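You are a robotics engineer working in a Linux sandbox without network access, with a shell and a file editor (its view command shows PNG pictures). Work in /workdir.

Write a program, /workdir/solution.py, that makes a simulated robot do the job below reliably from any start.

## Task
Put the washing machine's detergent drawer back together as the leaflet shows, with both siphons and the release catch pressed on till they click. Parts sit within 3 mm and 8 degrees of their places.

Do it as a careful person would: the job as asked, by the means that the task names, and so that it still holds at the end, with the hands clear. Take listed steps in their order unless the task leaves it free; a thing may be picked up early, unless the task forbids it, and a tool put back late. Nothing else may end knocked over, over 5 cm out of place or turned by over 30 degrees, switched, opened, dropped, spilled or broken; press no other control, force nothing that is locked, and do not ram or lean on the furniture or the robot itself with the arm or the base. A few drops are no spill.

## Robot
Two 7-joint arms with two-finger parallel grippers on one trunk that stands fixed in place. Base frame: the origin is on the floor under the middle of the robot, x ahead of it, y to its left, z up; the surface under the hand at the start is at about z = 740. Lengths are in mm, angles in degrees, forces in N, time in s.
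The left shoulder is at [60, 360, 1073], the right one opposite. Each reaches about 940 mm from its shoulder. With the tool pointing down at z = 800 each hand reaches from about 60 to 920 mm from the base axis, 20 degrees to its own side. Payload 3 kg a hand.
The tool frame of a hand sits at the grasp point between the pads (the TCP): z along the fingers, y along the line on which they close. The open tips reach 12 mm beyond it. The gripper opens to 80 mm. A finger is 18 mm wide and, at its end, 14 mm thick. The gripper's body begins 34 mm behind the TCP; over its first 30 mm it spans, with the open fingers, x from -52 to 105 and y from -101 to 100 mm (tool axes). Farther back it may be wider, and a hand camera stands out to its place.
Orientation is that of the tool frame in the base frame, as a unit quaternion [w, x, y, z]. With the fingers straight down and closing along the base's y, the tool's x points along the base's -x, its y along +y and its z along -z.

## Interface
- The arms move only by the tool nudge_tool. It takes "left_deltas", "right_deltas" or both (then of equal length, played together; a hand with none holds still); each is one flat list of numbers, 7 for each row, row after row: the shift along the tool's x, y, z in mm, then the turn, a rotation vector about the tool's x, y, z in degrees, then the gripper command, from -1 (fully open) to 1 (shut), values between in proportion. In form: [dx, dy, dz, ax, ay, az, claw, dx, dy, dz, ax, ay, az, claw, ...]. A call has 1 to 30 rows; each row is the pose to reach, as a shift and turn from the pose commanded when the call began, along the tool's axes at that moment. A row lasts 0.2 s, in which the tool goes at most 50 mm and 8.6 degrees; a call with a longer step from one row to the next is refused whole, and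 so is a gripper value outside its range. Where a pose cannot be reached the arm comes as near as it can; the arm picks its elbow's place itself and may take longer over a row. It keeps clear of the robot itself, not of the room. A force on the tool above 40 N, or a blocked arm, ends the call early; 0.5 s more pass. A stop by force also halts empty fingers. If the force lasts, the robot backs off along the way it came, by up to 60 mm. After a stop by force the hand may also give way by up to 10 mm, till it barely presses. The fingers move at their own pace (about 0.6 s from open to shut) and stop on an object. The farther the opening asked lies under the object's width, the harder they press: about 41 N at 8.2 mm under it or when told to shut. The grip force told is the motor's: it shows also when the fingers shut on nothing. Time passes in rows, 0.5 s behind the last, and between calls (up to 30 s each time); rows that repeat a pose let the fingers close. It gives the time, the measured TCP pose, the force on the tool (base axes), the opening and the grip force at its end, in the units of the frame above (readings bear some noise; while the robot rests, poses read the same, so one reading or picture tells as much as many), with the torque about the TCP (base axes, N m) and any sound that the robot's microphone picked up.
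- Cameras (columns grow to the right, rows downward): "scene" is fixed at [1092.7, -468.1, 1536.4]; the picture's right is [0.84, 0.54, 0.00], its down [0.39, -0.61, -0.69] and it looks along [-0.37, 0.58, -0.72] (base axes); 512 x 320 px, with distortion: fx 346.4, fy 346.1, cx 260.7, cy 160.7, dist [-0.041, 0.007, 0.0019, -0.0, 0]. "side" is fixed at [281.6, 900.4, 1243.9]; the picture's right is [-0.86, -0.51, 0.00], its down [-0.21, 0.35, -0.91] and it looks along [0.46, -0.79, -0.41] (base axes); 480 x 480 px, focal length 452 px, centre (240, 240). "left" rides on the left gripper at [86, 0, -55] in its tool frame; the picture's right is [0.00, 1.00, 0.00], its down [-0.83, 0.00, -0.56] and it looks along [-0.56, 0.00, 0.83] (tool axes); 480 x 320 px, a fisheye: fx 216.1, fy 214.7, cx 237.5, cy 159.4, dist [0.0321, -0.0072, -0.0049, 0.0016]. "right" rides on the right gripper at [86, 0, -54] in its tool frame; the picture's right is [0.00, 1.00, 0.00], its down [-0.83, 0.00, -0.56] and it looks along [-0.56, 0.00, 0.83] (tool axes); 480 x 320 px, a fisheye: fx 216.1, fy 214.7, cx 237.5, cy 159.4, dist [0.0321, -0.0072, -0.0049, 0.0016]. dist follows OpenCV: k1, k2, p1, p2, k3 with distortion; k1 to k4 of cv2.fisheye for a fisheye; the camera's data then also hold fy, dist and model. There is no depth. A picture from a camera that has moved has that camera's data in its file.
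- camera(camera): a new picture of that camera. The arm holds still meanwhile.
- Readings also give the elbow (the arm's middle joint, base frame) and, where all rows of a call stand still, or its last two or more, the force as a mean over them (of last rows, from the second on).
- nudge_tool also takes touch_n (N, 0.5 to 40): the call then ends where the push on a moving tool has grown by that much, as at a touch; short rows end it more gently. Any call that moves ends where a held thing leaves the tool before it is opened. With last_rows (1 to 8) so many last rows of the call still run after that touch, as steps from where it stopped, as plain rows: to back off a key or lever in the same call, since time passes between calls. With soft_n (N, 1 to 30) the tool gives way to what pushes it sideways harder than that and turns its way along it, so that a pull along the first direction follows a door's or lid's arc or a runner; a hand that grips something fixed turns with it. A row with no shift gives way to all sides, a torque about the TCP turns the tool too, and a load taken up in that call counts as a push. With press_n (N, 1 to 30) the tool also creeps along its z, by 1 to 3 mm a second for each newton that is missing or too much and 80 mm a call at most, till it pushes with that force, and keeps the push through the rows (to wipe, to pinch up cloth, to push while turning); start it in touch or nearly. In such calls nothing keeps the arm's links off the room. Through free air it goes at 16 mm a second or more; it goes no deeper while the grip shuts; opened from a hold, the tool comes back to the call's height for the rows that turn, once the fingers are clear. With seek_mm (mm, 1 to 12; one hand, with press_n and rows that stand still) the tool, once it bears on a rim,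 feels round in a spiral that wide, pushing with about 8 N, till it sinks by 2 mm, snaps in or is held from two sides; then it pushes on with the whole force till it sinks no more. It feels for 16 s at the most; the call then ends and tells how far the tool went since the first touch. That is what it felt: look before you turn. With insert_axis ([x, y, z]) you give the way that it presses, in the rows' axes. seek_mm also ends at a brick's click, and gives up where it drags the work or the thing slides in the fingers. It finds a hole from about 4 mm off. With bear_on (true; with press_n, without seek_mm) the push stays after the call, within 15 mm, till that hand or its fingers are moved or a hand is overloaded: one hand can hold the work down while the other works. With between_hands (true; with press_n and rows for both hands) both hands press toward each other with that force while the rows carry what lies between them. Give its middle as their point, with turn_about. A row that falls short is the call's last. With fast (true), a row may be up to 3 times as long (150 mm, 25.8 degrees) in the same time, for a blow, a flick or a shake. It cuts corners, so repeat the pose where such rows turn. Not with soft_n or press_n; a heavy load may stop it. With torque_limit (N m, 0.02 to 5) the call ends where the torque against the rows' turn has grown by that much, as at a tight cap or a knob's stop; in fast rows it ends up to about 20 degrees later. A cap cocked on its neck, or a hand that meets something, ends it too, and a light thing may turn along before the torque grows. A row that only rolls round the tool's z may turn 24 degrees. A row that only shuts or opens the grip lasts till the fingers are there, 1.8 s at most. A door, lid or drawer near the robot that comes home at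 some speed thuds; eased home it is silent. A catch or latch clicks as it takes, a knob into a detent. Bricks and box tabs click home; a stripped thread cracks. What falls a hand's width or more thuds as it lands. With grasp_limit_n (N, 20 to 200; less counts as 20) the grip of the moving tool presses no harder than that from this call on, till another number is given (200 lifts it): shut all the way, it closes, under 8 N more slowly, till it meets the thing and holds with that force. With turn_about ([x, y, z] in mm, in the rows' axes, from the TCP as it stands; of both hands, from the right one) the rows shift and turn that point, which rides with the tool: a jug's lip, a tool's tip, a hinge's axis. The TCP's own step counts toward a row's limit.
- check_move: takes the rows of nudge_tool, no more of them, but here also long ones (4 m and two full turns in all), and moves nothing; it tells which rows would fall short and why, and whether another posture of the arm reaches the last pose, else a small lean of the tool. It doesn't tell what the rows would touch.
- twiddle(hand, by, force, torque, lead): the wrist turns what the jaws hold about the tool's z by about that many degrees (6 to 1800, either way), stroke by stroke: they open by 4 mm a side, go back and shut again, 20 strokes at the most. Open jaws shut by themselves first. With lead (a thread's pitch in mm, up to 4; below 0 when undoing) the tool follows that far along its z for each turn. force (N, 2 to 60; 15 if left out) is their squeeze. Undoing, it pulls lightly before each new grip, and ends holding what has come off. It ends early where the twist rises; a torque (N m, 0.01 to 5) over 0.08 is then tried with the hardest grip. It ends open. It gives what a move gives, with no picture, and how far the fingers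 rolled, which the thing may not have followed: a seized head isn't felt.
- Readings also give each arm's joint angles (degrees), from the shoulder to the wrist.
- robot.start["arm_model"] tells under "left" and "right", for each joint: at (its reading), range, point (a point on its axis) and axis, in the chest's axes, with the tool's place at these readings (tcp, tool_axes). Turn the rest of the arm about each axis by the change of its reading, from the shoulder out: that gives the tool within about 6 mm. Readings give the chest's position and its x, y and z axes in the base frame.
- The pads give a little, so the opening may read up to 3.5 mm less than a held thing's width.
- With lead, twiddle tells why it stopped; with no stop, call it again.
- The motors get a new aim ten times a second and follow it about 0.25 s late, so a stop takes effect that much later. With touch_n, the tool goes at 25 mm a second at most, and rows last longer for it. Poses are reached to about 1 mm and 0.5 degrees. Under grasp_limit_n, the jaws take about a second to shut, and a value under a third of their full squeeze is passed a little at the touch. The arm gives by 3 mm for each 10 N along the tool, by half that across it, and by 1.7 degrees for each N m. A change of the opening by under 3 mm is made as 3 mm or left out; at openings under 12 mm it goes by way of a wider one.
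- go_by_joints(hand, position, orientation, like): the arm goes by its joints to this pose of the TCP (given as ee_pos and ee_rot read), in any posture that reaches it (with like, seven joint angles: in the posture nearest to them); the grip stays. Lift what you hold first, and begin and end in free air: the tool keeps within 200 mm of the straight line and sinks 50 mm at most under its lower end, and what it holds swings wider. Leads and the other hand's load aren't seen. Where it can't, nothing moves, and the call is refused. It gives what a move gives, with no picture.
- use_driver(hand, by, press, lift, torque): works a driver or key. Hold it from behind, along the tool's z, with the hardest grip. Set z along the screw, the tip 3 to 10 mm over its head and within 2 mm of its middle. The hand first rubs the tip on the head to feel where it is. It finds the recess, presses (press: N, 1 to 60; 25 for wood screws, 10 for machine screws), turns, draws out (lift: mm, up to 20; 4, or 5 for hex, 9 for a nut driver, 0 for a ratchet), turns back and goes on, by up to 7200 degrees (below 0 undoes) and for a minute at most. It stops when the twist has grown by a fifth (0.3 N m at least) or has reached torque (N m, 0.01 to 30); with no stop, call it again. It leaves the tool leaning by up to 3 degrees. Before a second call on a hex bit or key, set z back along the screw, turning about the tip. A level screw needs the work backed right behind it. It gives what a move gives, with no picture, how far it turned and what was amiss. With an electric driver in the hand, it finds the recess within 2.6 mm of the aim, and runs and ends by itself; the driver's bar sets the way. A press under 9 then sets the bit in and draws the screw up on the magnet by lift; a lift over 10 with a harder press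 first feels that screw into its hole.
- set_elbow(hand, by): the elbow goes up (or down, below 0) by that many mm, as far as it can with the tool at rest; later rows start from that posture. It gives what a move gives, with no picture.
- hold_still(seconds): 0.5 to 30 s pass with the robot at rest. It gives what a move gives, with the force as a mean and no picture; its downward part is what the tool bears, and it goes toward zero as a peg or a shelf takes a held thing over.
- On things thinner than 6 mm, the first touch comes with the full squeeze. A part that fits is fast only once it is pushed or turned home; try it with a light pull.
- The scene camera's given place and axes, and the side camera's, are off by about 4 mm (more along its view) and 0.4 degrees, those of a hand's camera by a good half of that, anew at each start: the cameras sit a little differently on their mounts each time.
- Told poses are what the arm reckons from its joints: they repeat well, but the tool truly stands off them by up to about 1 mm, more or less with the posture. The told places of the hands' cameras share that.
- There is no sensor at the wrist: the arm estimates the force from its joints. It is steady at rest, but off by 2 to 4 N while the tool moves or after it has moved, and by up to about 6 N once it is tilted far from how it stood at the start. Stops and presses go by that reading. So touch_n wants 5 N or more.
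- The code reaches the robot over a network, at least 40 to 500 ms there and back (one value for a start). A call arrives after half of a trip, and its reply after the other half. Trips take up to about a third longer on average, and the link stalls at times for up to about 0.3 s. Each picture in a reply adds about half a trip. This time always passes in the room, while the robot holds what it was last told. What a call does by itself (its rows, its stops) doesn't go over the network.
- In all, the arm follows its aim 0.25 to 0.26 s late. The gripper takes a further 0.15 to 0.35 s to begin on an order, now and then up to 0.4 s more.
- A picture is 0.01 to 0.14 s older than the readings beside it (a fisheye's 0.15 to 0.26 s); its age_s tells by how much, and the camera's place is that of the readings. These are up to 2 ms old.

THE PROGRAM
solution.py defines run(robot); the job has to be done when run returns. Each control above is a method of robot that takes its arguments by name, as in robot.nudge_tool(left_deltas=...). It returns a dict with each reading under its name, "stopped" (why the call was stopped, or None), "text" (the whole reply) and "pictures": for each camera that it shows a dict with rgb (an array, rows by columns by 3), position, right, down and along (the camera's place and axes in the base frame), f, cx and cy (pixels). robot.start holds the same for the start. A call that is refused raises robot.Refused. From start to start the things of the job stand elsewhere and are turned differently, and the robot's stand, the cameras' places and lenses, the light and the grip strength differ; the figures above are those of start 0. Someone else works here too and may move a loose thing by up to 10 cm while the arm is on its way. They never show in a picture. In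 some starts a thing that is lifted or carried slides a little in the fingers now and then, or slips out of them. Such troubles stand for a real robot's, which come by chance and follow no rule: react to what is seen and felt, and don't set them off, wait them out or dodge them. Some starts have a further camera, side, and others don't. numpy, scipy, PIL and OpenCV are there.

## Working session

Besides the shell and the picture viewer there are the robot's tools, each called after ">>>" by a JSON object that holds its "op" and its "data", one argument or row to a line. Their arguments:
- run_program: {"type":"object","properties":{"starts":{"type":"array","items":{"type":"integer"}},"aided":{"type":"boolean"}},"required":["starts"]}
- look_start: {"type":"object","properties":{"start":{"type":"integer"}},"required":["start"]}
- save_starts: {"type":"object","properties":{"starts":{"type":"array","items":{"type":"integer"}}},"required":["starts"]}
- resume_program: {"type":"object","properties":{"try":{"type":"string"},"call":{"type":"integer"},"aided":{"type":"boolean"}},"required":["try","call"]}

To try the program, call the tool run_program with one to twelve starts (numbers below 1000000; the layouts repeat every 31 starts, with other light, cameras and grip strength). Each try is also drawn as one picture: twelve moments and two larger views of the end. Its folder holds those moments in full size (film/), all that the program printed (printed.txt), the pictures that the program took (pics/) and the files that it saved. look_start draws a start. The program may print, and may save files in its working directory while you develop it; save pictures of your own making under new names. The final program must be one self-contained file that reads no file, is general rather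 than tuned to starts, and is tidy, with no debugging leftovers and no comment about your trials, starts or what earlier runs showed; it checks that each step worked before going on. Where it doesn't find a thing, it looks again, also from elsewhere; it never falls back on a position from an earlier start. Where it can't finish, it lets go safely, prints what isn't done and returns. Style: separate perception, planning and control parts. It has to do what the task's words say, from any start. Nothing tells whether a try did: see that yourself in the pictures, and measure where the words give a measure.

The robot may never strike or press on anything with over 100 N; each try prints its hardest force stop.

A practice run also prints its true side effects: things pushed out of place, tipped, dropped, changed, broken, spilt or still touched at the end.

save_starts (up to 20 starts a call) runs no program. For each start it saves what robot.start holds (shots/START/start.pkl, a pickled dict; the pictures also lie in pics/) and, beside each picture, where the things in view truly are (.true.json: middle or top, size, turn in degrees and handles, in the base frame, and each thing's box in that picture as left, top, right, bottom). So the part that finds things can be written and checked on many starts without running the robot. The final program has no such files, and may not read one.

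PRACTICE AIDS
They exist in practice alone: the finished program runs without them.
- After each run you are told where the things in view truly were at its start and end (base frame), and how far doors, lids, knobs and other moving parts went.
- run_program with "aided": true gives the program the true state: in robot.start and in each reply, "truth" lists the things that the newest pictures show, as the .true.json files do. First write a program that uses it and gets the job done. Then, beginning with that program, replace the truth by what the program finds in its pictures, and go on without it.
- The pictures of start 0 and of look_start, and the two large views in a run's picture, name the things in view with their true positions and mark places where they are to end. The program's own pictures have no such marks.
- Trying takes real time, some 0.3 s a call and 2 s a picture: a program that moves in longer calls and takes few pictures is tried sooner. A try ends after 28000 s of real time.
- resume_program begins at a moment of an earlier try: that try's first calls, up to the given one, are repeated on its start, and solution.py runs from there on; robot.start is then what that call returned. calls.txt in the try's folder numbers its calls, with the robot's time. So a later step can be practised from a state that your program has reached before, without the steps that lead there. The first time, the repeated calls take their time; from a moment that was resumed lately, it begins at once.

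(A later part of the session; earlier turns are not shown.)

```bash
cd /workdir && cat src/27_scene.py src/30_kinematics.py src/40_planner.py
```

```text
class Scene:
    """What is known about the things on the table; a thing's pose is None while it is lost."""

    def __init__(self):
        self.shell, self.parts, self.block, self.leaflet = catalogue()
        self.things = [self.shell, *sorted([*self.parts, self.block], key=lambda t: (t.tint == "pale", -t.shape.radius))]
        self.seated = {}
        self.low, self.high = np.array([420.0, -750.0]), np.array([1100.0, 750.0])

    def solids(self, *without):
        """The shape, pose and tint of each known thing."""
        solids = [(t.shape, t.pose, t.tint) for t in self.things if t.pose is not None and t not in without]
        if self.leaflet.pose is not None:
            solids += [(LEAFLET_BOARD, self.leaflet.pose @ LEAFLET_LEAN, None), (LEAFLET_FOOT, self.leaflet.pose, None)]
        return solids

    def backdrop(self, *without):
        """The solids, the coloured discs in the shell and the floor around the table."""
        (x, right), left = self.low + 10, self.high[1] - 10
        floor = Shape([(x - 150, x, right, left, -1, 0), (x - 150, 1200, right - 150, right, -1, 0), (x - 150, 1200, left, left + 150, -1, 0)])
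        others = [*self.solids(*without), (floor, shift(0, 0, TABLE), None)]
        if self.shell.pose is not None and self.shell not in without:
            others += [(DISC, self.shell.pose @ part.seat, part.tint) for part in self.parts if part.shape is SIPHON]
        return others

    def put(self, thing, pose):
        """Notes a thing's pose; the shell takes its seated parts along."""
        thing.pose = pose
        if thing is self.shell:
            for part, seat in self.seated.items():
                part.pose = None if pose is None else pose @ seat

    def chart(self, views):
        """Finds the table's edges, the leaflet and all the things, and how the cameras sit on their mounts."""
        self.low, self.high = table_top(views)
        guesses = [guess for y in (-260, 0, 260) for guess in
                   slide(self.leaflet, [shift(970, y, TABLE) @ turn(Z, a) for a in range(-21, 22, 3)], 130, views, [])]
        face = on_level(LEAFLET_FACE, max(guesses, key=lambda guess: guess.evidence).pose @ LEAFLET_LEAN, play=15)
        fit([face], views, spans=(14, 12, 10, 8, 6, 4, 3, 2))
        self.leaflet.pose = face.pose @ inverse(LEAFLET_LEAN)
        for things in (self.things[:2], self.things[2:]):
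            for thing in things:
                self.locate(thing, views)
            known = [thing for thing in self.things if thing.pose is not None]
            bodies = [on_level(thing.shape, thing.pose) for thing in known]
            fit([face, *bodies], views, spans=(5, 4, 3, 2, 1.5), cameras=True, mounts=True)
            self.leaflet.pose = face.pose @ inverse(LEAFLET_LEAN)
            for thing, body in zip(known, bodies):
                thing.pose = body.pose

    def locate(self, thing, views, centre=None, reach=140):
        """Looks for a thing in the views, around centre or on the whole table. Returns whether it was found."""
        low, high = self.low + 15, self.high - 15
        if centre is not None:
            low, high = np.maximum(low, centre[:2] - reach), np.minimum(high, centre[:2] + reach)
        others, guesses = self.backdrop(thing), []
        for place in blobs(thing, low, high, views, others, 3):
            guess = search(thing, place, best_views(views, place), others)
            LAST.append(guess)
            if guess and guess.sound:
                guesses.append(guess)
                if guess.edges > 0.45:
                    break
        if guesses:
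            self.put(thing, max(guesses, key=lambda guess: guess.merit).pose)
            thing.facing = 0.0
        return bool(guesses)

    def track(self, thing, views):
        """Renews a thing's pose from close views. Returns whether they show it about where it was."""
        others = self.backdrop(thing)
        guess = refine(thing, thing.pose, 10, views, others)
        LAST.append(guess)
        if not guess.sound:
            return False
        self.put(thing, guess.pose)
        if thing.reversal is not None:
            thing.facing += (bore_side if thing.shape is SIPHON else long_end)(thing.pose, views, others)
            if thing.facing < 0:
                thing.pose, thing.facing = thing.pose @ thing.reversal, -thing.facing
        return True

    def gauge(self, hold, tool, views, with_shell):
        """Measures how a thing sits in the hand and, if asked, where the shell is. Returns whether both show clearly."""
        thing, starts = hold.thing, []
        others = self.solids(thing, *([self.shell] if with_shell else []))
        around = [*others, *([(SHELL, self.shell.pose)] if with_shell else [])]
        for sideways in ((0,), (-5, 5)):
            for side, drop in itertools.product(sideways, (0, 3.5, 7, 10.5, -3.5)):
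                slid = inverse(tool) @ shift(side * np.cross(Z, tool[:3, 1]) - drop * Z) @ tool
                starts.append(Unknown(tool, (4, 0.7, 4, 0.6, 4, 0.6), slid @ hold.grasp, thing.shape))
                fit(starts[-1:], views, around, spans=(5, 3.5, 2.5, 1.5))
            held = max(starts, key=lambda start: start.quality)
            if held.quality > 0.4:
                break
        bodies = [held, on_level(SHELL, self.shell.pose)] if with_shell else [held]
        if with_shell:
            fit(bodies[1:], views, [*others, (thing.shape, held.pose)], spans=(8, 6, 4))
        fit(bodies, views, others, spans=(3, 2, 1.5, 1.5, 1.2), cameras=with_shell)
        LAST.append([(round(b.quality, 2), b.count, b.delta.round(2), b.spread.round(2)) for b in bodies])
        if min(body.quality for body in bodies) < 0.25:
            return False
        hold.grasp, thing.pose = inverse(tool) @ held.pose, held.pose
        if with_shell:
            self.put(self.shell, bodies[1].pose)
        return True

    def misfit(self, part, seat, views):
        """How far a released part is from its seat, in mm and degrees; None if the views don't show it near there."""
        shell, others = on_level(SHELL, self.shell.pose), self.solids(part, self.shell)
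        fit([shell], views, [*others, (part.shape, self.shell.pose @ seat)], spans=(6, 4, 3))
        starts = [on_level(part.shape, raised(shell.pose @ seat, height), 2, 2) for height in np.arange(0, part.entry + 3, 3.5)]
        for start in starts:
            fit([start], views, [*others, (SHELL, shell.pose)], spans=(4, 2.5, 1.5))
        body = max(starts, key=lambda start: start.quality)
        fit([body, shell], views, others, spans=(2, 1.5, 1.5), cameras=True)
        LAST.append([(round(b.quality, 2), b.count, b.delta.round(2), b.spread.round(2)) for b in (body, shell)])
        if min(body.quality, shell.quality) < 0.25:
            return None
        self.put(self.shell, shell.pose)
        part.pose = body.pose
        nearest = min((shell.pose @ seat @ twin for twin in part.twins), key=lambda pose: apart(pose, body.pose)[1])
        return np.linalg.norm(part.middle - apply(nearest, part.shape.middle)), apart(nearest, body.pose)[1]


LAST=[]
# ======================================================================================
# Planning
# ======================================================================================

HAND_GAPS = np.array([1.2] * FINGER_BOXES + [3.5] * 5 + [8.0] * 2)
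LINK_GAP = 15.0


class Setback(Exception):
    """A step did not work out; the job looks again and plans anew."""


class Arm:
    """The kinematics of one arm, for many joint vectors or poses at a time."""
    RELAXED = np.array([0, 10, 0, 115, 0, 55, 0.0])
    STIFFNESS = np.array([0.05, 0, 1, 0, 0.25, 0, 0])

    def __init__(self, model, chest):
        self.reference, self.limits = np.array(model["at"]), np.array(model["range"])
        self.points, self.axes = apply(chest, model["point"]), unit(model["axis"]) @ chest[:3, :3].T
        self.tool = chest @ frame(Rotation.from_matrix(np.transpose(model["tool_axes"])).as_matrix(), model["tcp"])
        self.shoulder, elbow, wrist = self.points[[1, 3, 5]]

        def link(index, start, end, side, half_width, half_depth):
            along = unit(end - start)
            side = unit(side - along * (side @ along))
            pose = frame(np.column_stack([along, side, np.cross(along, side)]), (start + end) / 2)
            half = np.linalg.norm(end - start) / 2
            return index, pose, Shape([(-half, half, -half_width, half_width, -half_depth, half_depth)])
        forearm, offset = unit(wrist - elbow), unit(np.cross(self.axes[5], self.axes[6]))
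        offset *= np.sign(offset @ (self.points[6] - wrist))
        self.links = [link(2, self.shoulder, elbow + 60 * unit(elbow - self.shoulder), self.axes[3], 110, 75),
                      link(4, elbow - 60 * forearm, wrist + 50 * forearm, self.axes[5], 115, 55),
                      link(5, wrist - 45 * offset, wrist + 135 * offset, self.axes[5], 55, 65)]

    def chain(self, joints):
        """How each link has moved from the reference posture, as an array (n, 7, 4, 4)."""
        turns = np.radians(np.atleast_2d(joints) - self.reference)[..., None] * self.axes
        moves = np.tile(np.eye(4), (*turns.shape[:2], 1, 1))
        moves[..., :3, :3] = Rotation.from_rotvec(turns.reshape(-1, 3)).as_matrix().reshape(-1, 7, 3, 3)
        moves[..., :3, 3] = self.points - np.einsum("nkij,kj->nki", moves[..., :3, :3], self.points)
        for k in range(1, 7):
            moves[:, k] = moves[:, k - 1] @ moves[:, k]
        return moves

    def forward(self, joints):
        return self.chain(joints)[:, 6] @ self.tool

    def solids(self, joints):
        """The links' shapes, each with its pose or poses."""
        moves = self.chain(joints).reshape(*np.shape(joints), 4, 4)
        return [(shape, moves[..., k, :, :] @ pose) for k, pose, shape in self.links]

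    def _guess(self, poses):
        joints = np.tile(self.RELAXED, (len(poses), 1))
        joints[:, 0] = self.axes[0, 2] * heading((poses[:, :3, 3] - 150 * poses[:, :3, 2] - self.shoulder).T)
        change = self.forward(joints)[:, :3, :3].transpose(0, 2, 1) @ poses[:, :3, :3]
        roll = heading((change[:, 0, 0] + change[:, 1, 1], change[:, 1, 0] - change[:, 0, 1]))
        middle = self.limits[6].mean()
        joints[:, 6] = middle + wrap(roll * np.sign(self.axes[6] @ self.tool[:3, 2]) - middle)
        return joints

    def solve(self, poses, seeds=None, margin=8):
        """Relaxed joint angles for tool poses, and which of the poses they reach with some room to spare."""
        joints = self._guess(poses) if seeds is None else np.array(seeds, float)
        low, high = self.limits.T + [[margin], [-margin]]
        low[3] = 33
        for iteration in range(24):
            moves = self.chain(joints)
            tool = moves[:, 6] @ self.tool
            axes = np.einsum("nkij,kj->nki", moves[..., :3, :3], self.axes)
            points = np.einsum("nkij,kj->nki", moves[..., :3, :3], self.points) + moves[..., :3, 3]
            jacobian = np.concatenate([np.cross(axes, tool[:, None, :3, 3] - points) / 300, axes], 2)
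            turned = Rotation.from_matrix(poses[:, :3, :3] @ tool[:, :3, :3].transpose(0, 2, 1)).as_rotvec()
            error = np.c_[(poses[:, :3, 3] - tool[:, :3, 3]) / 300, turned]
            solver = jacobian @ np.linalg.inv(jacobian.transpose(0, 2, 1) @ jacobian + 1e-3 * np.eye(6))
            ease = np.radians(self.RELAXED - joints) * self.STIFFNESS * (iteration < 16)
            step = ease + np.einsum("nki,ni->nk", solver, error - np.einsum("nki,nk->ni", jacobian, ease))
            step /= np.maximum(1, np.abs(step).max(1, keepdims=True) / 0.4)
            joints = np.clip(joints + np.degrees(step), low, high)
        return joints, np.linalg.norm(error, axis=1) < 0.004

    def discomfort(self, joints):
        """The cost of postures that are near a joint's limit, stretched out or twisted."""
        room = np.minimum(joints - self.limits[:, 0], self.limits[:, 1] - joints)
        limits = np.exp((22 - room) / 9).sum(1)
        return limits + (np.maximum(65 - joints[:, 3], 0) / 22) ** 2 + (joints[:, 2] / 70) ** 2 + (joints[:, 4] / 100) ** 2


@dataclass
class Hold:
    """A thing in a hand: grasp is its pose in the tool's frame."""
    hand: str
    thing: Thing
    grasp: np.ndarray
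    width: float


def slant(tools, widths):
    """The cost of each tool pose's tilt; infinite where the hand would touch the table."""
    tilt = np.degrees(np.arccos(np.clip(-tools[:, 2, 2], -1, 1)))
    free = tilt < 75
    free[free] = (hand_blocks(tools[free], np.broadcast_to(widths, len(tools))[free]).lowest() > TABLE + HAND_GAPS).all(1)
    return np.where(free, (tilt / 30) ** 2, np.inf)


def cheapest(bounds, extra, slack=0.3, batch=120):
    """The least of bounds + extra(indices) and its index; extra is asked only where the bounds leave hope."""
    order = np.argsort(bounds)[:min(np.isfinite(bounds).sum(), 25 * batch)]
    best = np.inf, None
    for start in range(0, len(order), batch):
        chunk = order[start:start + batch]
        if bounds[chunk[0]] + slack >= best[0]:
            break
        costs = bounds[chunk] + extra(chunk)
        best = min(best, (costs.min(), chunk[costs.argmin()]), key=lambda pair: pair[0])
    return best


def as_blocks(solids):
    return Blocks.join([shape.blocks(pose) for shape, pose, *_ in solids])


def keeps_off(moving, fixed, margin):
    """Whether boxes on their way stay margin away from the fixed ones, or about as far as at the way's ends."""
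    gaps = moving.gaps(fixed).min(1)
    return gaps.min() >= np.clip(min(gaps[0], gaps[-1]) - 2, 5, margin)


class Planner:
    """Chooses grasps, places, viewpoints and routes that the arms can reach without touching anything."""
    RELAY = 5.0
    LEVELS = np.array([0, 5, 25, 50, 75, 100, 130, 160, 200])

    def __init__(self, rig, scene):
        self.rig, self.scene = rig, scene

    def obstacles(self, *without):
        """The things on the table, and a wall a little beyond either of its sides."""
        walls = [(WALL, shift(0, edge + np.sign(edge) * (115 + WALL.size[1] / 2), 0)) for edge in (self.scene.low[1], self.scene.high[1])]
        return as_blocks([*self.scene.solids(*without), *walls])

    def remoteness(self, hand, points):
        """The cost of working at points with an upright tool."""
        distance = np.linalg.norm(points[..., :2] - self.rig.arms[hand].shoulder[:2], axis=-1)
        return (np.maximum(distance - 660, 0) / 50) ** 2 + (np.maximum(420 - distance, 0) / 50) ** 2

    def strain(self, hand, tools, widths, obstacles, room=0.0):
        """The cost of each tool pose for crowding and for the arm's posture; infinite where it can't be taken."""
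        arm, costs = self.rig.arms[hand], np.full(len(tools), np.inf)
        gaps = hand_blocks(tools, widths).gaps(obstacles) - HAND_GAPS - room
        index = np.flatnonzero(gaps.min(1) > 0)
        if len(index):
            joints, reached = arm.solve(tools[index])
            links = as_blocks(arm.solids(joints))
            reached &= np.minimum(links.gaps(obstacles), links.lowest() - TABLE).min(1) > LINK_GAP
            costs[index] = np.where(reached, arm.discomfort(joints) + 1.5 * np.exp(-gaps[index] / HAND_GAPS).max(1), np.inf)
        return costs

    def efforts(self, thing, hand, pose):
        """The cost of each of a thing's grasps while it is at pose, and the twin of that pose which gives it."""
        grasps, obstacles = thing.grasps, self.obstacles(thing)
        tools = (pose @ np.array(thing.twins)[:, None] @ grasps.tools).reshape(-1, 4, 4)
        widths = np.tile(grasps.widths, thing.fold)
        costs = slant(tools, widths)
        free = np.isfinite(costs)
        costs[free] += self.strain(hand, tools[free], widths[free], obstacles)
        costs = costs.reshape(thing.fold, -1)
        return costs.min(0), costs.argmin(0)

    def shell_places(self):
        """Places for the shell at which each part's hand reaches the seat, and their costs."""
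        scene, shell = self.scene, self.scene.shell
        steps = np.array(list(itertools.product(np.arange(460, 761, 20), np.arange(-200, 201, 20), np.arange(-90, 91, 15))))
        steps = np.vstack([np.zeros(3), steps - (*shell.pose[:2, 3], 0)])

        def outline(share):
            poses = np.tile(shell.pose, (len(steps), 1, 1))
            poses[:, :3, :3] = Rotation.from_rotvec(share * steps[:, 2:] * Z, degrees=True).as_matrix() @ shell.pose[:3, :3]
            poses[:, :2, 3] += share * steps[:, :2]
            return poses, DRAWER.blocks(poses).gaps(self.obstacles(shell, *scene.seated), 90)[:, 0]
        poses, gaps = outline(1)
        front = (poses[:, 0, :3] @ DRAWER.corners.T).min(1) + poses[:, 0, 3]
        costs = np.where((gaps > 20) & (front > scene.low[0] + 10), ((90 - gaps) / 35) ** 2, np.inf)
        costs[0] = ((90 - gaps[0]) / 35) ** 2 - 3
        costs += np.linalg.norm(steps / (150, 150, 90), axis=1)
        costs += 3 * (np.min([outline(share)[1] for share in (0.3, 0.55, 0.8)], 0) < np.minimum(15, gaps[0] - 1))
        for part in scene.parts:
            if part not in scene.seated:
                far = np.array([self.remoteness(hand, (poses @ part.seat)[:, :3, 3]) for hand in HANDS])
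                own = np.argmin([self.remoteness(hand, part.middle) for hand in HANDS]) if part.pose is not None else 0
                costs += np.minimum(far[own], far.min(0) + self.RELAY) if part.stands else 2 * far[own]
        best = np.argsort(costs)[:60]
        return poses[best], costs[best]

    def worth_moving_shell(self):
        return apart(self.shell_places()[0][0], self.scene.shell.pose)[0] > 1

    def spots(self, part, hand, origin):
        """A few free places on the table at which the hand may put a part down, and their costs."""
        scene, radius = self.scene, part.shape.radius
        spots = level_grid((600, 0, TABLE), (160, 440), 20).reshape(-1, 3)
        spots = spots[((spots[:, :2] > scene.low + radius + 40) & (spots[:, :2] < scene.high - radius - 40)).all(1)]
        gaps = DISC.blocks(np.array([shift(spot) for spot in spots])).gaps(self.obstacles(part), 200)[:, 0] - radius
        costs = np.where(gaps > 10, (np.maximum(120 - gaps, 0) / 55) ** 2, np.inf)
        costs += (np.linalg.norm(spots - origin, axis=1) + np.linalg.norm(spots - scene.shell.middle, axis=1)) / 400
        ranks, best = costs + self.remoteness(hand, spots), []
        for _ in range(4):
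            best.append(ranks.argmin())
            ranks[np.linalg.norm(spots - spots[best[-1]], axis=1) < 110] = np.inf
        return spots[best], costs[best]

    def relays(self, part, hand, origin):
        """Poses on the table at which the hand may put a part down, and the cost of getting it from each to its seat."""
        grasps, obstacles = part.grasps, self.obstacles(part)
        rests = part.rests[0 if part.stands else 1:]
        resting = np.array([slant(raised(rest, TABLE) @ grasps.tools, grasps.widths) for rest in rests])
        seated = {h: 2 * self.efforts(part, h, self.scene.shell.pose @ part.seat)[0] for h in HANDS}
        left = (resting + np.min(list(seated.values()), 0) + grasps.costs).min(1) + self.RELAY
        for _ in range(3):
            relayed = (resting + left[:, None]).min(0) + self.RELAY
            left = np.minimum(left, (resting + relayed + grasps.costs).min(1) + self.RELAY)
        spots, merits = self.spots(part, hand, origin)
        places = np.array([shift(spot) @ turn(Z, angle) for spot in spots for angle in range(0, 360, 30)])
        poses, costs = [], []
        for rest, slants in zip(rests, resting):
            onward = np.full(len(places), np.inf)
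            for h in HANDS:
                totals = slants + grasps.costs + np.minimum(seated[h], relayed)
                best = np.argsort(totals)[:6]
                strains = self.strain(h, (places[:, None] @ rest @ grasps.tools[best]).reshape(-1, 4, 4),
                                      np.tile(grasps.widths[best], len(places)), obstacles)
                onward = np.minimum(onward, (strains.reshape(len(places), -1) + totals[best]).min(1))
            poses.append(places @ rest)
            costs.append(onward + np.repeat(merits, 12) + self.RELAY)
        return np.concatenate(poses), np.concatenate(costs)

    def _onward(self, thing, hand, tools, widths, costs, origin):
        """The cheapest way on for one of some grasps: its cost, the grasp's index, the pose, and whether that is the seat."""
        obstacles = self.obstacles(thing)

        def best_of(poses, remaining, weight):
            placed = (poses[:, None] @ tools).reshape(-1, 4, 4)
            each = np.tile(widths, len(poses))
            bounds = (remaining[:, None] + costs).ravel() + weight * slant(placed, each)
            cost, index = cheapest(bounds, lambda chunk: weight * self.strain(hand, placed[chunk], each[chunk], obstacles))
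            return (cost, None, None) if index is None else (cost, index % len(tools), poses[index // len(tools)])
        if thing is self.scene.shell:
            return *best_of(*self.shell_places(), 1), False
        seat = *best_of(self.scene.shell.pose @ thing.seat @ np.array(thing.twins), np.zeros(thing.fold), 2), True
        if seat[0] < costs.min() + self.RELAY + 2:
            return seat
        return min(seat, (*best_of(*self.relays(thing, hand, origin), 1), False), key=lambda way: way[0])

    def choose_grasp(self, thing):
        """The hold with which a thing gets to its place most easily, and the twin of its pose that the hold refers to."""
        grasps, best = thing.grasps, (np.inf, None, None)
        for hand in sorted(HANDS, key=lambda hand: self.remoteness(hand, thing.middle)):
            costs, twins = self.efforts(thing, hand, thing.pose)
            costs += grasps.costs
            free = np.flatnonzero(costs < best[0])
            if len(free):
                cost, index = self._onward(thing, hand, grasps.tools[free], grasps.widths[free], costs[free], thing.middle)[:2]
                if cost < best[0]:
                    k = free[index]
                    best = cost, Hold(hand, thing, inverse(grasps.tools[k]), grasps.widths[k]), thing.pose @ thing.twins[twins[k]]
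        if best[1] is None:
            raise Setback(f"no hand can take the {thing.name} to its place")
        return best[1:]

    def opening(self, hold):
        """The widest opening of up to 14 mm a side with which the fingers get around the thing."""
        tool, obstacles = hold.thing.pose @ inverse(hold.grasp), self.obstacles()
        widths = np.minimum(hold.width + np.array([17, 10, 5, 0]), WIDEST - 2 * PLAY)
        free = (hand_blocks(np.array([tool] * len(widths)), widths).gaps(obstacles)[:, :FINGER_BOXES] > 3).all(1) | (widths == widths[-1])
        return widths[free.argmax()] + 2 * PLAY

    def choose_place(self, hold):
        """Where the held thing goes next, and whether that is its seat."""
        origin = self.rig.tool(hold.hand)[:3, 3]
        _, _, pose, home = self._onward(hold.thing, hold.hand, inverse(hold.grasp)[None], [hold.width], np.zeros(1), origin)
        if pose is None:
            raise Setback(f"there is no place for the {hold.thing.name}")
        return pose, home

    def viewpoints(self, hand, points, distances, elevations, solids=()):
        """Tool poses from which the hand's camera looks at the points, its eyes there, and a cost for each."""
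        target, tools, eyes, costs = points.mean(0), [], [], []
        other = self.rig.limbs(opposite(hand))
        solids = [*solids, *other]
        for distance, elevation, azimuth in itertools.product(distances, elevations, range(0, 360, 15)):
            camera = shift(target) @ turn(Z, azimuth) @ turn(X, -90 - elevation) @ HALF_TURN @ shift(0, 0, -distance)
            tools.append(camera @ inverse(self.rig.cameras[hand].place))
            eyes.append(camera[:3, 3])
            costs.append(distance / 100 + 6 * (1 - unhidden(points, eyes[-1], solids, 0).mean()))
        tools = np.array(tools)
        costs = np.array(costs) + 0.5 * slant(tools, WIDEST - 2 * PLAY)
        free = np.isfinite(costs)
        obstacles = Blocks.join([self.obstacles(), as_blocks(other)])
        costs[free] += 0.5 * self.strain(hand, tools[free], WIDEST - 2 * PLAY, obstacles, room=25)
        return tools, np.array(eyes), costs

    def route(self, hand, goal, hold=None):
        """Three legs of tool poses that lead to goal: up, across at the lowest height that is clear, and down."""
        arm, start = self.rig.arms[hand], self.rig.tool(hand)
        first = arm.solve(start[None], self.rig.joints(hand)[None])[0][0]
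        last = arm.solve(goal[None])[0][0]
        swing = arm.forward(np.linspace(first, last, 24))
        winding = np.unwrap(heading(np.array([start, *swing, goal])[:, :3, 1].T), period=360)
        spin = winding[-1] - winding[0]
        lean = Rotation.from_matrix((turn(Z, -spin) @ goal @ inverse(start))[:3, :3]).as_rotvec(degrees=True)
        way = goal[:3, 3] - start[:3, 3]
        shares = np.linspace(0, 1, 2 + int(max(np.linalg.norm(way) / 15, (abs(spin) + np.linalg.norm(lean)) / 5)))
        across = np.array([frame((turn(Z, s * spin) @ turn(lean, s) @ start)[:3, :3], start[:3, 3] + s * way) for s in shares])
        things, other = self.obstacles(*([hold.thing] if hold else [])), as_blocks(self.rig.limbs(opposite(hand)))
        hand_shape = gripper(self.rig.opening(hand))
        ends = np.array([start[2, 3], goal[2, 3]])
        for bow, level in itertools.product((0, 100, -100, 200), ends.min() + self.LEVELS):
            path = across.copy()
            path[:, 2, 3] = np.interp(shares, (0, 1), np.maximum(ends, level))
            path[:, :2, 3] += bow * np.sin(np.pi * shares)[:, None] * unit(arm.shoulder[:2] - across[:, :2, 3].mean(0))
            moving = as_blocks([(hand_shape, path), *([(hold.thing.shape, path @ hold.grasp)] if hold else [])])
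            if moving.lowest().min() < TABLE + (4 if hold and hold.thing is self.scene.shell else 20):
                continue
            if not keeps_off(moving, things, 20) or not keeps_off(moving, other, 25):
                continue
            joints, reached = arm.solve(path, first + shares[:, None] * (last - first), margin=2)
            links = as_blocks(arm.solids(joints))
            if reached.all() and keeps_off(links, things, LINK_GAP) and keeps_off(links, other, 10):
                return [path[:1], path[1:], [goal]]
        raise Setback(f"there is no clear way for the {hand} hand")
```

```bash
cd /workdir && cat src/50_rig.py src/60_job.py dev/hooks.py dev/dbg.py
```

```text
# ======================================================================================
# Control
# ======================================================================================

class Rig:
    """The arms, the grippers and the hand cameras."""

    def __init__(self, robot):
        self.robot, self.reading = robot, robot.start
        chest = frame(np.transpose(robot.start["chest axes"]), robot.start["chest position"])
        self.arms = {hand: Arm(robot.start["arm_model"][hand], chest) for hand in HANDS}
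        self.cameras = {hand: Camera(inverse(self.tool(hand)) @ told_pose(robot.start["pictures"][hand])) for hand in HANDS}
        self.aims = {hand: self.tool(hand) for hand in HANDS}
        self.asked = {hand: WIDEST for hand in HANDS}
        self.clicks = 0

    def tool(self, hand):
        w, x, y, z = self.reading[f"{hand}_ee_rot"]
        return frame(Rotation.from_quat([x, y, z, w]).as_matrix(), self.reading[f"{hand}_ee_pos"])

    def joints(self, hand):
        return np.array(self.reading[f"{hand}_joint angles"])

    def opening(self, hand):
        return self.reading[f"{hand}_opening"]

    def force(self, hand):
        return np.array(self.reading[f"{hand}_contact_force"])

    def limbs(self, hand):
        """The hand and the links of one arm, as solids."""
        return [(gripper(self.opening(hand)), self.tool(hand)), *self.arms[hand].solids(self.joints(hand))]

    def _note(self, reply):
        self.reading = reply
        self.clicks += any(sound in str(reply.get("heard")) for sound in ("snap", "click"))
        return reply["stopped"]

    def play(self, hand, poses, **options):
        """Aims at the poses one after the other, one a row. Returns why it was stopped, if it was."""
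        poses, claw = list(poses), 1 - 2 * self.asked[hand] / WIDEST
        while poses:
            back = inverse(self.aims[hand])
            rows = list(itertools.takewhile(lambda row: np.linalg.norm(row[3:]) < 160, (untwist(back @ p) for p in poses[:30])))
            deltas = [float(value) for row in rows for value in (*row, claw)]
            stop = self._note(self.robot.nudge_tool(**{f"{hand}_deltas": deltas}, **options))
            self.aims[hand], poses = self.tool(hand) if stop else poses[len(rows) - 1], poses[len(rows):]
            if stop:
                return stop
        return None

    def follow(self, hand, legs, speed, **options):
        """Moves through free air at speed (mm/s), coming to rest at the end of each leg of poses."""
        astray = np.any(np.greater(apart(self.aims[hand], self.tool(hand)), (2.5, 1.2)))
        self.aims[hand] = between(self.aims[hand], self.tool(hand), 1 if astray else 0.4)
        rows = [self.aims[hand]]
        for leg in legs:
            path = [rows[-1], *leg]
            steps = np.array([untwist(inverse(a) @ b) for a, b in zip(path, path[1:])])
            lengths = np.maximum(np.linalg.norm(steps[:, :3], axis=1) / (0.2 * speed),
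                                 np.linalg.norm(steps[:, 3:], axis=1) / min(7.5, 0.08 * speed))
            marks = np.r_[0, np.cumsum(lengths + 1e-6)]
            pace = np.r_[0.3, 0.7, np.ones(max(int(marks[-1]) - 1, 0)), 0.7, 0.3] if marks[-1] > 0.5 else np.ones(1)
            places = np.interp(np.cumsum(pace) / pace.sum() * marks[-1], marks, np.arange(len(path)))
            index = np.minimum(places.astype(int), len(steps) - 1)
            rows += [path[i] @ twist(steps[i] * (place - i)) for i, place in zip(index, places)]
        return self.play(hand, rows[1:], **options)

    def lift(self, hand, height, speed, **options):
        """Raises the aim by height, or lowers it; this also works while the tool bears on something."""
        count = int(np.ceil(abs(height) / (0.2 * speed) + 1e-6))
        return self.play(hand, [raised(self.aims[hand], height * k / count) for k in range(1, count + 1)], **options)

    def settle(self, hand, goal, tip, tolerance=0.25):
        """Corrects the aim till the point tip, in the tool's frame, is where the pose goal has it."""
        for _ in range(6):
            error = untwist(inverse(self.tool(hand) @ shift(tip)) @ goal @ shift(tip))
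            if np.linalg.norm((goal[:3, :3] @ error[:3])[:2]) < tolerance and np.linalg.norm(error[3:]) < 2 * tolerance:
                break
            self.play(hand, [self.aims[hand] @ shift(tip) @ twist(0.7 * np.clip(error, -4, 4)) @ shift(-tip)] * 2)

    def repose(self, hand, joints):
        """Brings the arm into the posture nearest to the joint angles, with the tool ending where it is."""
        tool = self.tool(hand)
        x, y, z, w = Rotation.from_matrix(tool[:3, :3]).as_quat().tolist()
        try:
            self._note(self.robot.go_by_joints(hand=hand, position=tool[:3, 3].tolist(), orientation=[w, x, y, z],
                                               like=joints.tolist()))
        except self.robot.Refused:
            return
        self.aims[hand] = self.tool(hand)

    def grip(self, hand, opening):
        self.asked[hand] = float(np.clip(opening, 0, WIDEST))
        self.play(hand, [self.aims[hand]] * 3)

    def rest(self, seconds=0.5):
        self._note(self.robot.hold_still(seconds=seconds))

    def look(self, hand):
        picture = self.robot.camera(camera=hand)["pictures"][hand]
        return View(picture, self.cameras[hand], self.limbs(hand)[:1] + self.limbs(opposite(hand)))


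class Job:
    """Finds the things, brings the shell within reach of both hands and fits the parts one after the other."""
    HOVER = 45.0
    ATTEMPTS = 14
    SURVEY = ((700, 380, 65), (730, 230, 0), (690, 80, -65), (480, 100, 0))
    POKES = ((0, 0), (0, 0), (0, 0.7), (0, -0.7), (0.8, 0), (-0.8, 0), (0.7, 1.3), (-0.7, -1.3), (-0.7, 1.3), (0.7, -1.3))

    def __init__(self, robot):
        self.rig, self.scene = Rig(robot), Scene()
        self.planner = Planner(self.rig, self.scene)
        self.hold, self.last_seen = None, {}

    # Moving

    def move(self, hand, legs, speed, **options):
        """Follows legs of poses through what should be free air."""
        stop = self.rig.follow(hand, legs, speed, **options)
        self.check_hold()
        if stop and "out of reach" not in stop:
            raise Setback(f"the {hand} hand was stopped: {stop}")

    def travel(self, hand, goal):
        hold = self.hold if self.hold and self.hold.hand == hand else None
        if max(apart(self.rig.tool(hand), goal)) > 2:
            self.move(hand, self.planner.route(hand, goal, hold), 220 if hold is None else 80 if hold.thing is self.scene.shell else 160)

    def park(self, hand):
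        self.rig.asked[hand] = WIDEST
        self.travel(hand, shift(400, 430 * (1 if hand == "left" else -1), 1040) @ DOWN)

    def check_hold(self):
        """Notes where the held thing is now, or that the fingers have lost it."""
        if self.hold:
            hold = self.hold
            self.scene.put(hold.thing, self.rig.tool(hold.hand) @ hold.grasp)
            if self.rig.opening(hold.hand) < hold.width / 2:
                self.hold = None
                self.lose(hold.thing)
                raise Setback(f"the {hold.thing.name} slipped out of the fingers")

    def release(self):
        hold, self.hold = self.hold, None
        self.rig.grip(hold.hand, hold.width + 2 * PLAY - 2)
        self.move(hold.hand, [[raised(self.rig.aims[hold.hand], self.HOVER)]], 80)

    # Looking

    def survey(self):
        """Pictures of the whole table from the hands that are free."""
        views, free = [], [hand for hand in HANDS if not (self.hold and self.hold.hand == hand)]
        for hand in reversed(free):
            self.park(hand)
        for hand in free:
            side = 1 if hand == "left" else -1
            views.append(self.rig.look(hand))
            for x, y, yaw in self.SURVEY:
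                self.travel(hand, shift(x, side * y, 1010) @ turn(Z, -side * yaw) @ DOWN)
                views.append(self.rig.look(hand))
            self.park(hand)
        return views

    def peek(self, hand, points, distances, elevations, solids, dislike):
        """Takes the hand's camera to the best viewpoint for the points; dislike adds a cost for each eye."""
        tools, eyes, costs = self.planner.viewpoints(hand, points, distances, elevations, solids)
        costs = costs + dislike(eyes)
        for k in np.argsort(costs)[:min(4, np.isfinite(costs).sum())]:
            try:
                legs = self.planner.route(hand, tools[k])
            except Setback:
                continue
            self.rig.asked[hand] = WIDEST
            return self.move(hand, legs, 220)
        raise Setback(f"the {hand} camera finds no viewpoint")

    def free_hand(self, place):
        if self.hold:
            return opposite(self.hold.hand)
        hand = min(HANDS, key=lambda hand: np.linalg.norm(place - self.rig.arms[hand].shoulder))
        self.park(opposite(hand))
        return hand

    def lose(self, thing):
        self.last_seen[thing] = thing.middle
        self.scene.put(thing, None)

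    def find(self, thing):
        """Looks for a lost thing: from two sides where it was last, then all over the table."""
        if thing in self.last_seen:
            place, views = np.r_[self.last_seen.pop(thing)[:2], TABLE + 20], []
            hand = self.free_hand(place)
            for _ in range(2):
                self.peek(hand, place + 60 * circle(6), (280, 340), (56, 70), self.scene.solids(),
                          lambda eyes: sum(-np.linalg.norm(eyes - view.eye, axis=1).clip(0, 250) / 50 for view in views))
                views.append(self.rig.look(hand))
            if self.scene.locate(thing, views, place, 160):
                return
        views = self.survey()
        for other in self.scene.things:
            if other not in self.scene.seated and not (self.hold and self.hold.thing is other):
                self.scene.locate(other, views)
        if thing.pose is None:
            raise Setback(f"the {thing.name} is not to be seen")

    def confirm(self, thing, views):
        """Makes sure that a thing lies as believed, give or take a little."""
        before = thing.pose
        if not self.scene.track(thing, views):
            self.lose(thing)
            raise Setback(f"the {thing.name} is not where it was")
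        if np.any(np.greater(apart(before @ shift(thing.shape.middle), thing.pose @ shift(thing.shape.middle)), (8, 12))):
            raise Setback(f"the {thing.name} lies otherwise than it seemed")

    def inspect(self, part):
        """Looks closely at a part till it is clear which way round it lies."""
        hand, eyes_before = self.free_hand(part.middle), []
        while part.facing < 0.7 and len(eyes_before) < 3:
            axis = part.pose[:3, 2]
            self.peek(hand, part.middle + part.shape.radius * circle(4) / 2, (170, 210, 270), (30, 42, 56, 70), self.scene.solids(part),
                      lambda eyes: -5 * np.abs(unit(eyes - part.middle) @ axis)
                      + sum(4 * np.exp(-np.linalg.norm(eyes - eye, axis=1) / 100) for eye in eyes_before))
            view = self.rig.look(hand)
            eyes_before.append(view.eye)
            if not self.scene.track(part, [view]):
                self.lose(part)
                raise Setback(f"the {part.name} is not where it was")

    # Handling

    def pick(self, thing):
        rig = self.rig
        hold, thing.pose = self.planner.choose_grasp(thing)
        hand, tool = hold.hand, inverse(hold.grasp)
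        self.park(opposite(hand))
        rig.asked[hand] = self.planner.opening(hold)
        self.travel(hand, raised(thing.pose @ tool, self.HOVER))
        self.confirm(thing, [rig.look(hand)])
        self.move(hand, [[raised(thing.pose @ tool, self.HOVER - 10)]], 60)
        self.move(hand, [[thing.pose @ tool]], 25, touch_n=12)
        self.confirm(thing, [rig.look(hand)])
        rig.settle(hand, thing.pose @ tool, np.zeros(3), 0.7)
        rig.grip(hand, 0)
        if not max(hold.width - 3.8, hold.width / 2) < rig.opening(hand) < hold.width + 2.5:
            rig.grip(hand, hold.width + 2 * PLAY)
            self.lose(thing)
            raise Setback(f"the fingers missed the {thing.name}")
        hold.grasp = inverse(rig.tool(hand)) @ thing.pose
        hold.grasp[1, 3] -= apply(hold.grasp, tool[:3, 3])[1]
        self.hold = hold

    def put_down(self, pose):
        rig, hold = self.rig, self.hold
        hand, thing, height = hold.hand, hold.thing, 5 if hold.thing is self.scene.shell else 18
        self.travel(hand, raised(pose, height) @ inverse(hold.grasp))
        self.scene.gauge(hold, rig.tool(hand), [rig.look(hand)], False)
        self.move(hand, [[raised(pose, 4) @ inverse(hold.grasp)]], 25)
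        rig.lift(hand, -6, 10)
        self.relax(hand)
        self.check_hold()
        self.release()
        self.scene.put(thing, pose)
        self.confirm(thing, [rig.look(hand)])

    def lag(self, hand):
        """How far the tool is held up above its aim."""
        return self.rig.tool(hand)[2, 3] - self.rig.aims[hand][2, 3]

    def relax(self, hand):
        if self.lag(hand) > 1:
            self.rig.lift(hand, self.lag(hand) - 0.5, 20)

    def line_up(self, seat, height, offset=(0, 0)):
        """Measures the held part and the shell from both hands, then sets the part at a height over its seat."""
        rig, hold, scene = self.rig, self.hold, self.scene
        if not scene.gauge(hold, rig.tool(hold.hand), [rig.look(hand) for hand in HANDS], True):
            self.move(hold.hand, [[raised(rig.tool(hold.hand), 80)]], 80)
            self.lose(scene.shell)
            raise Setback(f"the shell and the {hold.thing.name} don't show clearly")
        goal = scene.shell.pose @ shift(*offset, height) @ seat @ inverse(hold.grasp)
        self.move(hold.hand, [[raised(goal, max(0, rig.tool(hold.hand)[2, 3] - goal[2, 3]))], [goal]], 20)
        return goal

    def enter(self, seat):
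        """Gets the held part's lower end into its guides."""
        rig, hold = self.rig, self.hold
        self.line_up(seat, hold.thing.entry + 5)
        for offset in self.POKES:
            goal = self.line_up(seat, hold.thing.entry + 2, offset)
            rig.settle(hold.hand, goal, hold.grasp[:3, 3])
            free = self.lag(hold.hand)
            rig.lift(hold.hand, -8, 7)
            self.check_hold()
            if self.lag(hold.hand) - free < 2:
                return
            rig.lift(hold.hand, 10, 20)
        raise Setback(f"the {hold.thing.name} does not enter its guides")

    def push_home(self, seat):
        """Slides the entered part down, and presses till it clicks or stops."""
        rig, hold = self.rig, self.hold
        hand, clicks = hold.hand, rig.clicks

        def height():
            return (inverse(self.scene.shell.pose @ seat) @ rig.tool(hand) @ hold.grasp)[2, 3]
        stop = rig.lift(hand, -height() - 1, 18)
        while not stop and rig.clicks == clicks and self.lag(hand) < (15 if hold.thing.clicks else 3 if height() < 1.5 else 9):
            stop = rig.lift(hand, -2.5, 12)
        self.relax(hand)
        self.check_hold()
        return rig.clicks > clicks

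    def insert(self, pose):
        rig, hold, scene = self.rig, self.hold, self.scene
        part, hand, seat = hold.thing, hold.hand, inverse(scene.shell.pose) @ pose
        self.park(opposite(hand))
        self.travel(hand, raised(pose, part.entry + 18) @ inverse(hold.grasp))
        points = apply(part.pose, part.shape.edges[:: len(part.shape.edges) // 40, :3])
        own = unit((rig.tool(hand) @ rig.cameras[hand].place)[:3, 3] - part.middle)
        self.peek(opposite(hand), points - 15 * Z, (190, 230, 280, 340), (28, 40, 52), scene.solids(part),
                  lambda eyes: 3 * (unit(eyes - part.middle) @ own) ** 2)
        try:
            self.enter(seat)
        except Setback:
            if self.hold:
                rig.lift(hand, 20, 20)
            raise
        clicked = self.push_home(seat)
        self.release()
        misfit = scene.misfit(part, seat, [rig.look(hand) for hand in HANDS])
        LAST.append(misfit)
        if clicked or (not part.clicks and misfit and misfit[0] < 2.3 and misfit[1] < 5):
            scene.seated[part] = seat
            scene.put(scene.shell, scene.shell.pose)
        elif misfit is None:
            self.lose(part)

    # The job

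    def advance(self, thing):
        """Takes the next step with a thing: finds it, picks it up, or takes it to its next place."""
        for needed in (self.scene.shell, thing):
            if needed.pose is None:
                self.find(needed)
        if not self.hold:
            if thing.reversal is not None and thing.facing < 0.7:
                self.inspect(thing)
            self.pick(thing)
        pose, home = self.planner.choose_place(self.hold)
        if home:
            self.insert(pose)
        else:
            self.put_down(pose)

    def persist(self, thing, done):
        for _ in range(self.ATTEMPTS):
            if done():
                break
            try:
                self.advance(thing)
            except Setback as setback:
                print(f"Setback: {setback}.")
        return done()

    def run(self):
        scene = self.scene
        scene.chart(self.survey())
        first = scene.shell.pose
        self.persist(scene.shell, lambda: scene.shell.pose is not None and not self.hold and not self.planner.worth_moving_shell())
        for part in scene.parts:
            if not self.persist(part, lambda: part in scene.seated):
                break
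        if self.hold:
            self.release()
        for hand in HANDS:
            self.park(hand)
        missing = [part.name for part in scene.parts if part not in scene.seated]
        print(f"Not fitted: {', '.join(missing)}." if missing else "The drawer is put together.")


def run(robot):
    Job(robot).run()
def _fmt(x):
    if isinstance(x,Guess): return f'<{x.evidence:.0f} c{x.contrast:.2f} e{x.edges:.2f}>'
    if isinstance(x,Thing): return x.name
    if isinstance(x,Hold): return f'Hold({x.hand} {x.thing.name} w{x.width})'
    if isinstance(x,np.ndarray) and x.shape==(4,4): return f'[{x[0,3]:.1f} {x[1,3]:.1f} {x[2,3]:.1f} y{heading(x[:3,0]):.1f} t{np.degrees(np.arccos(np.clip(x[2,2],-1,1))):.1f}]'
    if isinstance(x,(list,tuple)): return '('+' '.join(_fmt(y) for y in x)+')'
    if isinstance(x,View): return f'v{getattr(x,"n","")}'
    if isinstance(x,(float,np.floating)): return f'{x:.2f}'
    if callable(x): return 'f'
    return str(x)
def _err(th):
    T=_ROBOT.truth.get(NAMES.get(th.name))
    if T is None or th.pose is None: return ''
    return f' err {th.middle-T["centre"]} tilt {T["tilt"]}'
def _wrap(cls,name,before=False):
    f=getattr(cls,name)
    def g(self,*a,**k):
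        if before: log(f'== {name}',_fmt(a))
        t=_tm.process_time(); LAST.clear(); BORE.clear()
        try: r=f(self,*a,**k)
        except Setback as e:
            if name=='advance': log('!! SETBACK',e)
            raise
        th=next((x.thing if isinstance(x,Hold) else x for x in a if isinstance(x,(Thing,Hold))),None)
        if not before or name=='insert': log(f'-- {name}',_fmt(a[:3]) if cls is not Scene else _fmt([x for x in a if not isinstance(x,np.ndarray)]),'->',_fmt(r),_fmt(LAST) if LAST else '',_fmt(BORE) if BORE else '',(_fmt(th.pose)+_err(th)) if th and cls is Scene else '',f'{_tm.process_time()-t:.1f}s')
        return r
    setattr(cls,name,g)
for n in ('locate','track','gauge','misfit'): _wrap(Scene,n)
for n in ('choose_grasp','choose_place'): _wrap(Planner,n)
for n in ('advance','pick','put_down','insert','find','inspect','push_home','line_up'): _wrap(Job,n,True)
_look=Rig.look
def _look2(self,h):
    v=_look(self,h); v.n=_N[0]-1; return v
Rig.look=_look2
_run=run
def run(robot):
    global _ROBOT
    _ROBOT=_Spy(robot); job=Job(_ROBOT)
    _adv=job.advance
    def adv(th):
        _pk.dump(dict(poses={t.name:t.pose for t in [*job.scene.things,job.scene.leaflet]},facing={t.name:t.facing for t in job.scene.things},seated={t.name:s for t,s in job.scene.seated.items()},low=job.scene.low,high=job.scene.high,mounts={h:c.mount.delta for h,c in job.rig.cameras.items()},tints={h:c.table_tints for h,c in job.rig.cameras.items()},hold=job.hold and (job.hold.hand,job.hold.thing.name,job.hold.grasp,job.hold.width),asked=job.rig.asked),open(f'state_{_ROBOT.n:04d}.pkl','wb'))
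        if not hasattr(job,'told'): job.told=1; log('mounts',[c.mount.delta for c in job.rig.cameras.values()],[c.mount.spread for c in job.rig.cameras.values()],'room',job.scene.low,job.scene.high,_fmt(job.scene.leaflet.pose),*[t.name+_err(t)+'\n' for t in job.scene.things])
        _adv(th)
    job.advance=adv
    try: job.run()
    finally: log('cpu',_tm.process_time(),'wall',_tm.time()-_T0)


# ---- development aids ----
import pickle as _pk, time as _tm
_LOG=open('log.txt','w'); _N=[0]; _T0=_tm.time()
def log(*a):
    print(*a,file=_LOG,flush=True)
class _Spy:
    def __init__(s,r): s.r=r; s.start=r.start; s.Refused=r.Refused; s.n=0; s.last=r.start; s.truth={}; s.see(r.start)
    def see(s,rep):
        for t in rep.get('truth',[]): s.truth[t['name']]=t
    def __getattr__(s,name):
        def f(**k):
            rep=getattr(s.r,name)(**k); s.n+=1; s.see(rep)
            if name=='camera':
                d=dict(s.last); d.update(rep); d.pop('arm_model',None); d['cam']=k['camera']; d['call']=s.n
                _pk.dump(d,open(f'snap_{_N[0]:03d}_.pkl','wb')); log(f'  [{s.n}] snap {_N[0]} {k["camera"]}'); _N[0]+=1
            elif name=='check_move': log(f'  [{s.n}] check',rep['text'][:160])
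            else:
                s.last=rep; h=k.get('hand') or ('left' if 'left_deltas' in k else 'right' if 'right_deltas' in k else getattr(s,'h','left')); s.h=h
                extra=[l for l in rep['text'].split('\n') if not l.startswith(('t:','left_','right_','chest','left joints','right joints'))]
                log(f'  [{s.n}] t={rep["t"]} {name[:5]} {h[0]} n={len(k.get(h+"_deltas",[]))//7}',{a:b for a,b in k.items() if 'deltas' not in a and a!='hand'} or '',rep[h+'_ee_pos'],'F',rep[h+'_contact_force'],'o',rep[h+'_opening'],'q',[round(x) for x in rep[h+'_joint angles']],*extra)
            return rep
        return f
np.set_printoptions(suppress=True,precision=2,linewidth=170)
def tpose(t):
    n=t['name']; P=shift(t['centre'][0],t['centre'][1],t['foot_top_z'][0])@turn(Z,t['yaw'])
    if 'shell' in n: return SHELL,P@shift(6,0,0),np.eye(4)
    if 'cover' in n: return COVER,P@shift(1,0,0),np.eye(4)
    if 'siphon' in n: return SIPHON,P,shift(14.5,0,9.5)@turn(Y,-90)
    if 'panel' in n: return PANEL,P@shift(1.5,0,0),np.eye(4)
    return {'release catch':CATCH,'liquid gate':PLATE,'fluff sieve':PLATE,'tab basket':BASKET,'slotted block':BLOCK}[n],P,np.eye(4)
NAMES={'shell':'detergent drawer shell','blue siphon':'blue siphon','green siphon':'green siphon','cover':'siphon cover','release catch':'release catch','sieve':'fluff sieve','gate':'liquid gate','basket':'tab basket','front panel':'front panel','block':'slotted block'}
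```

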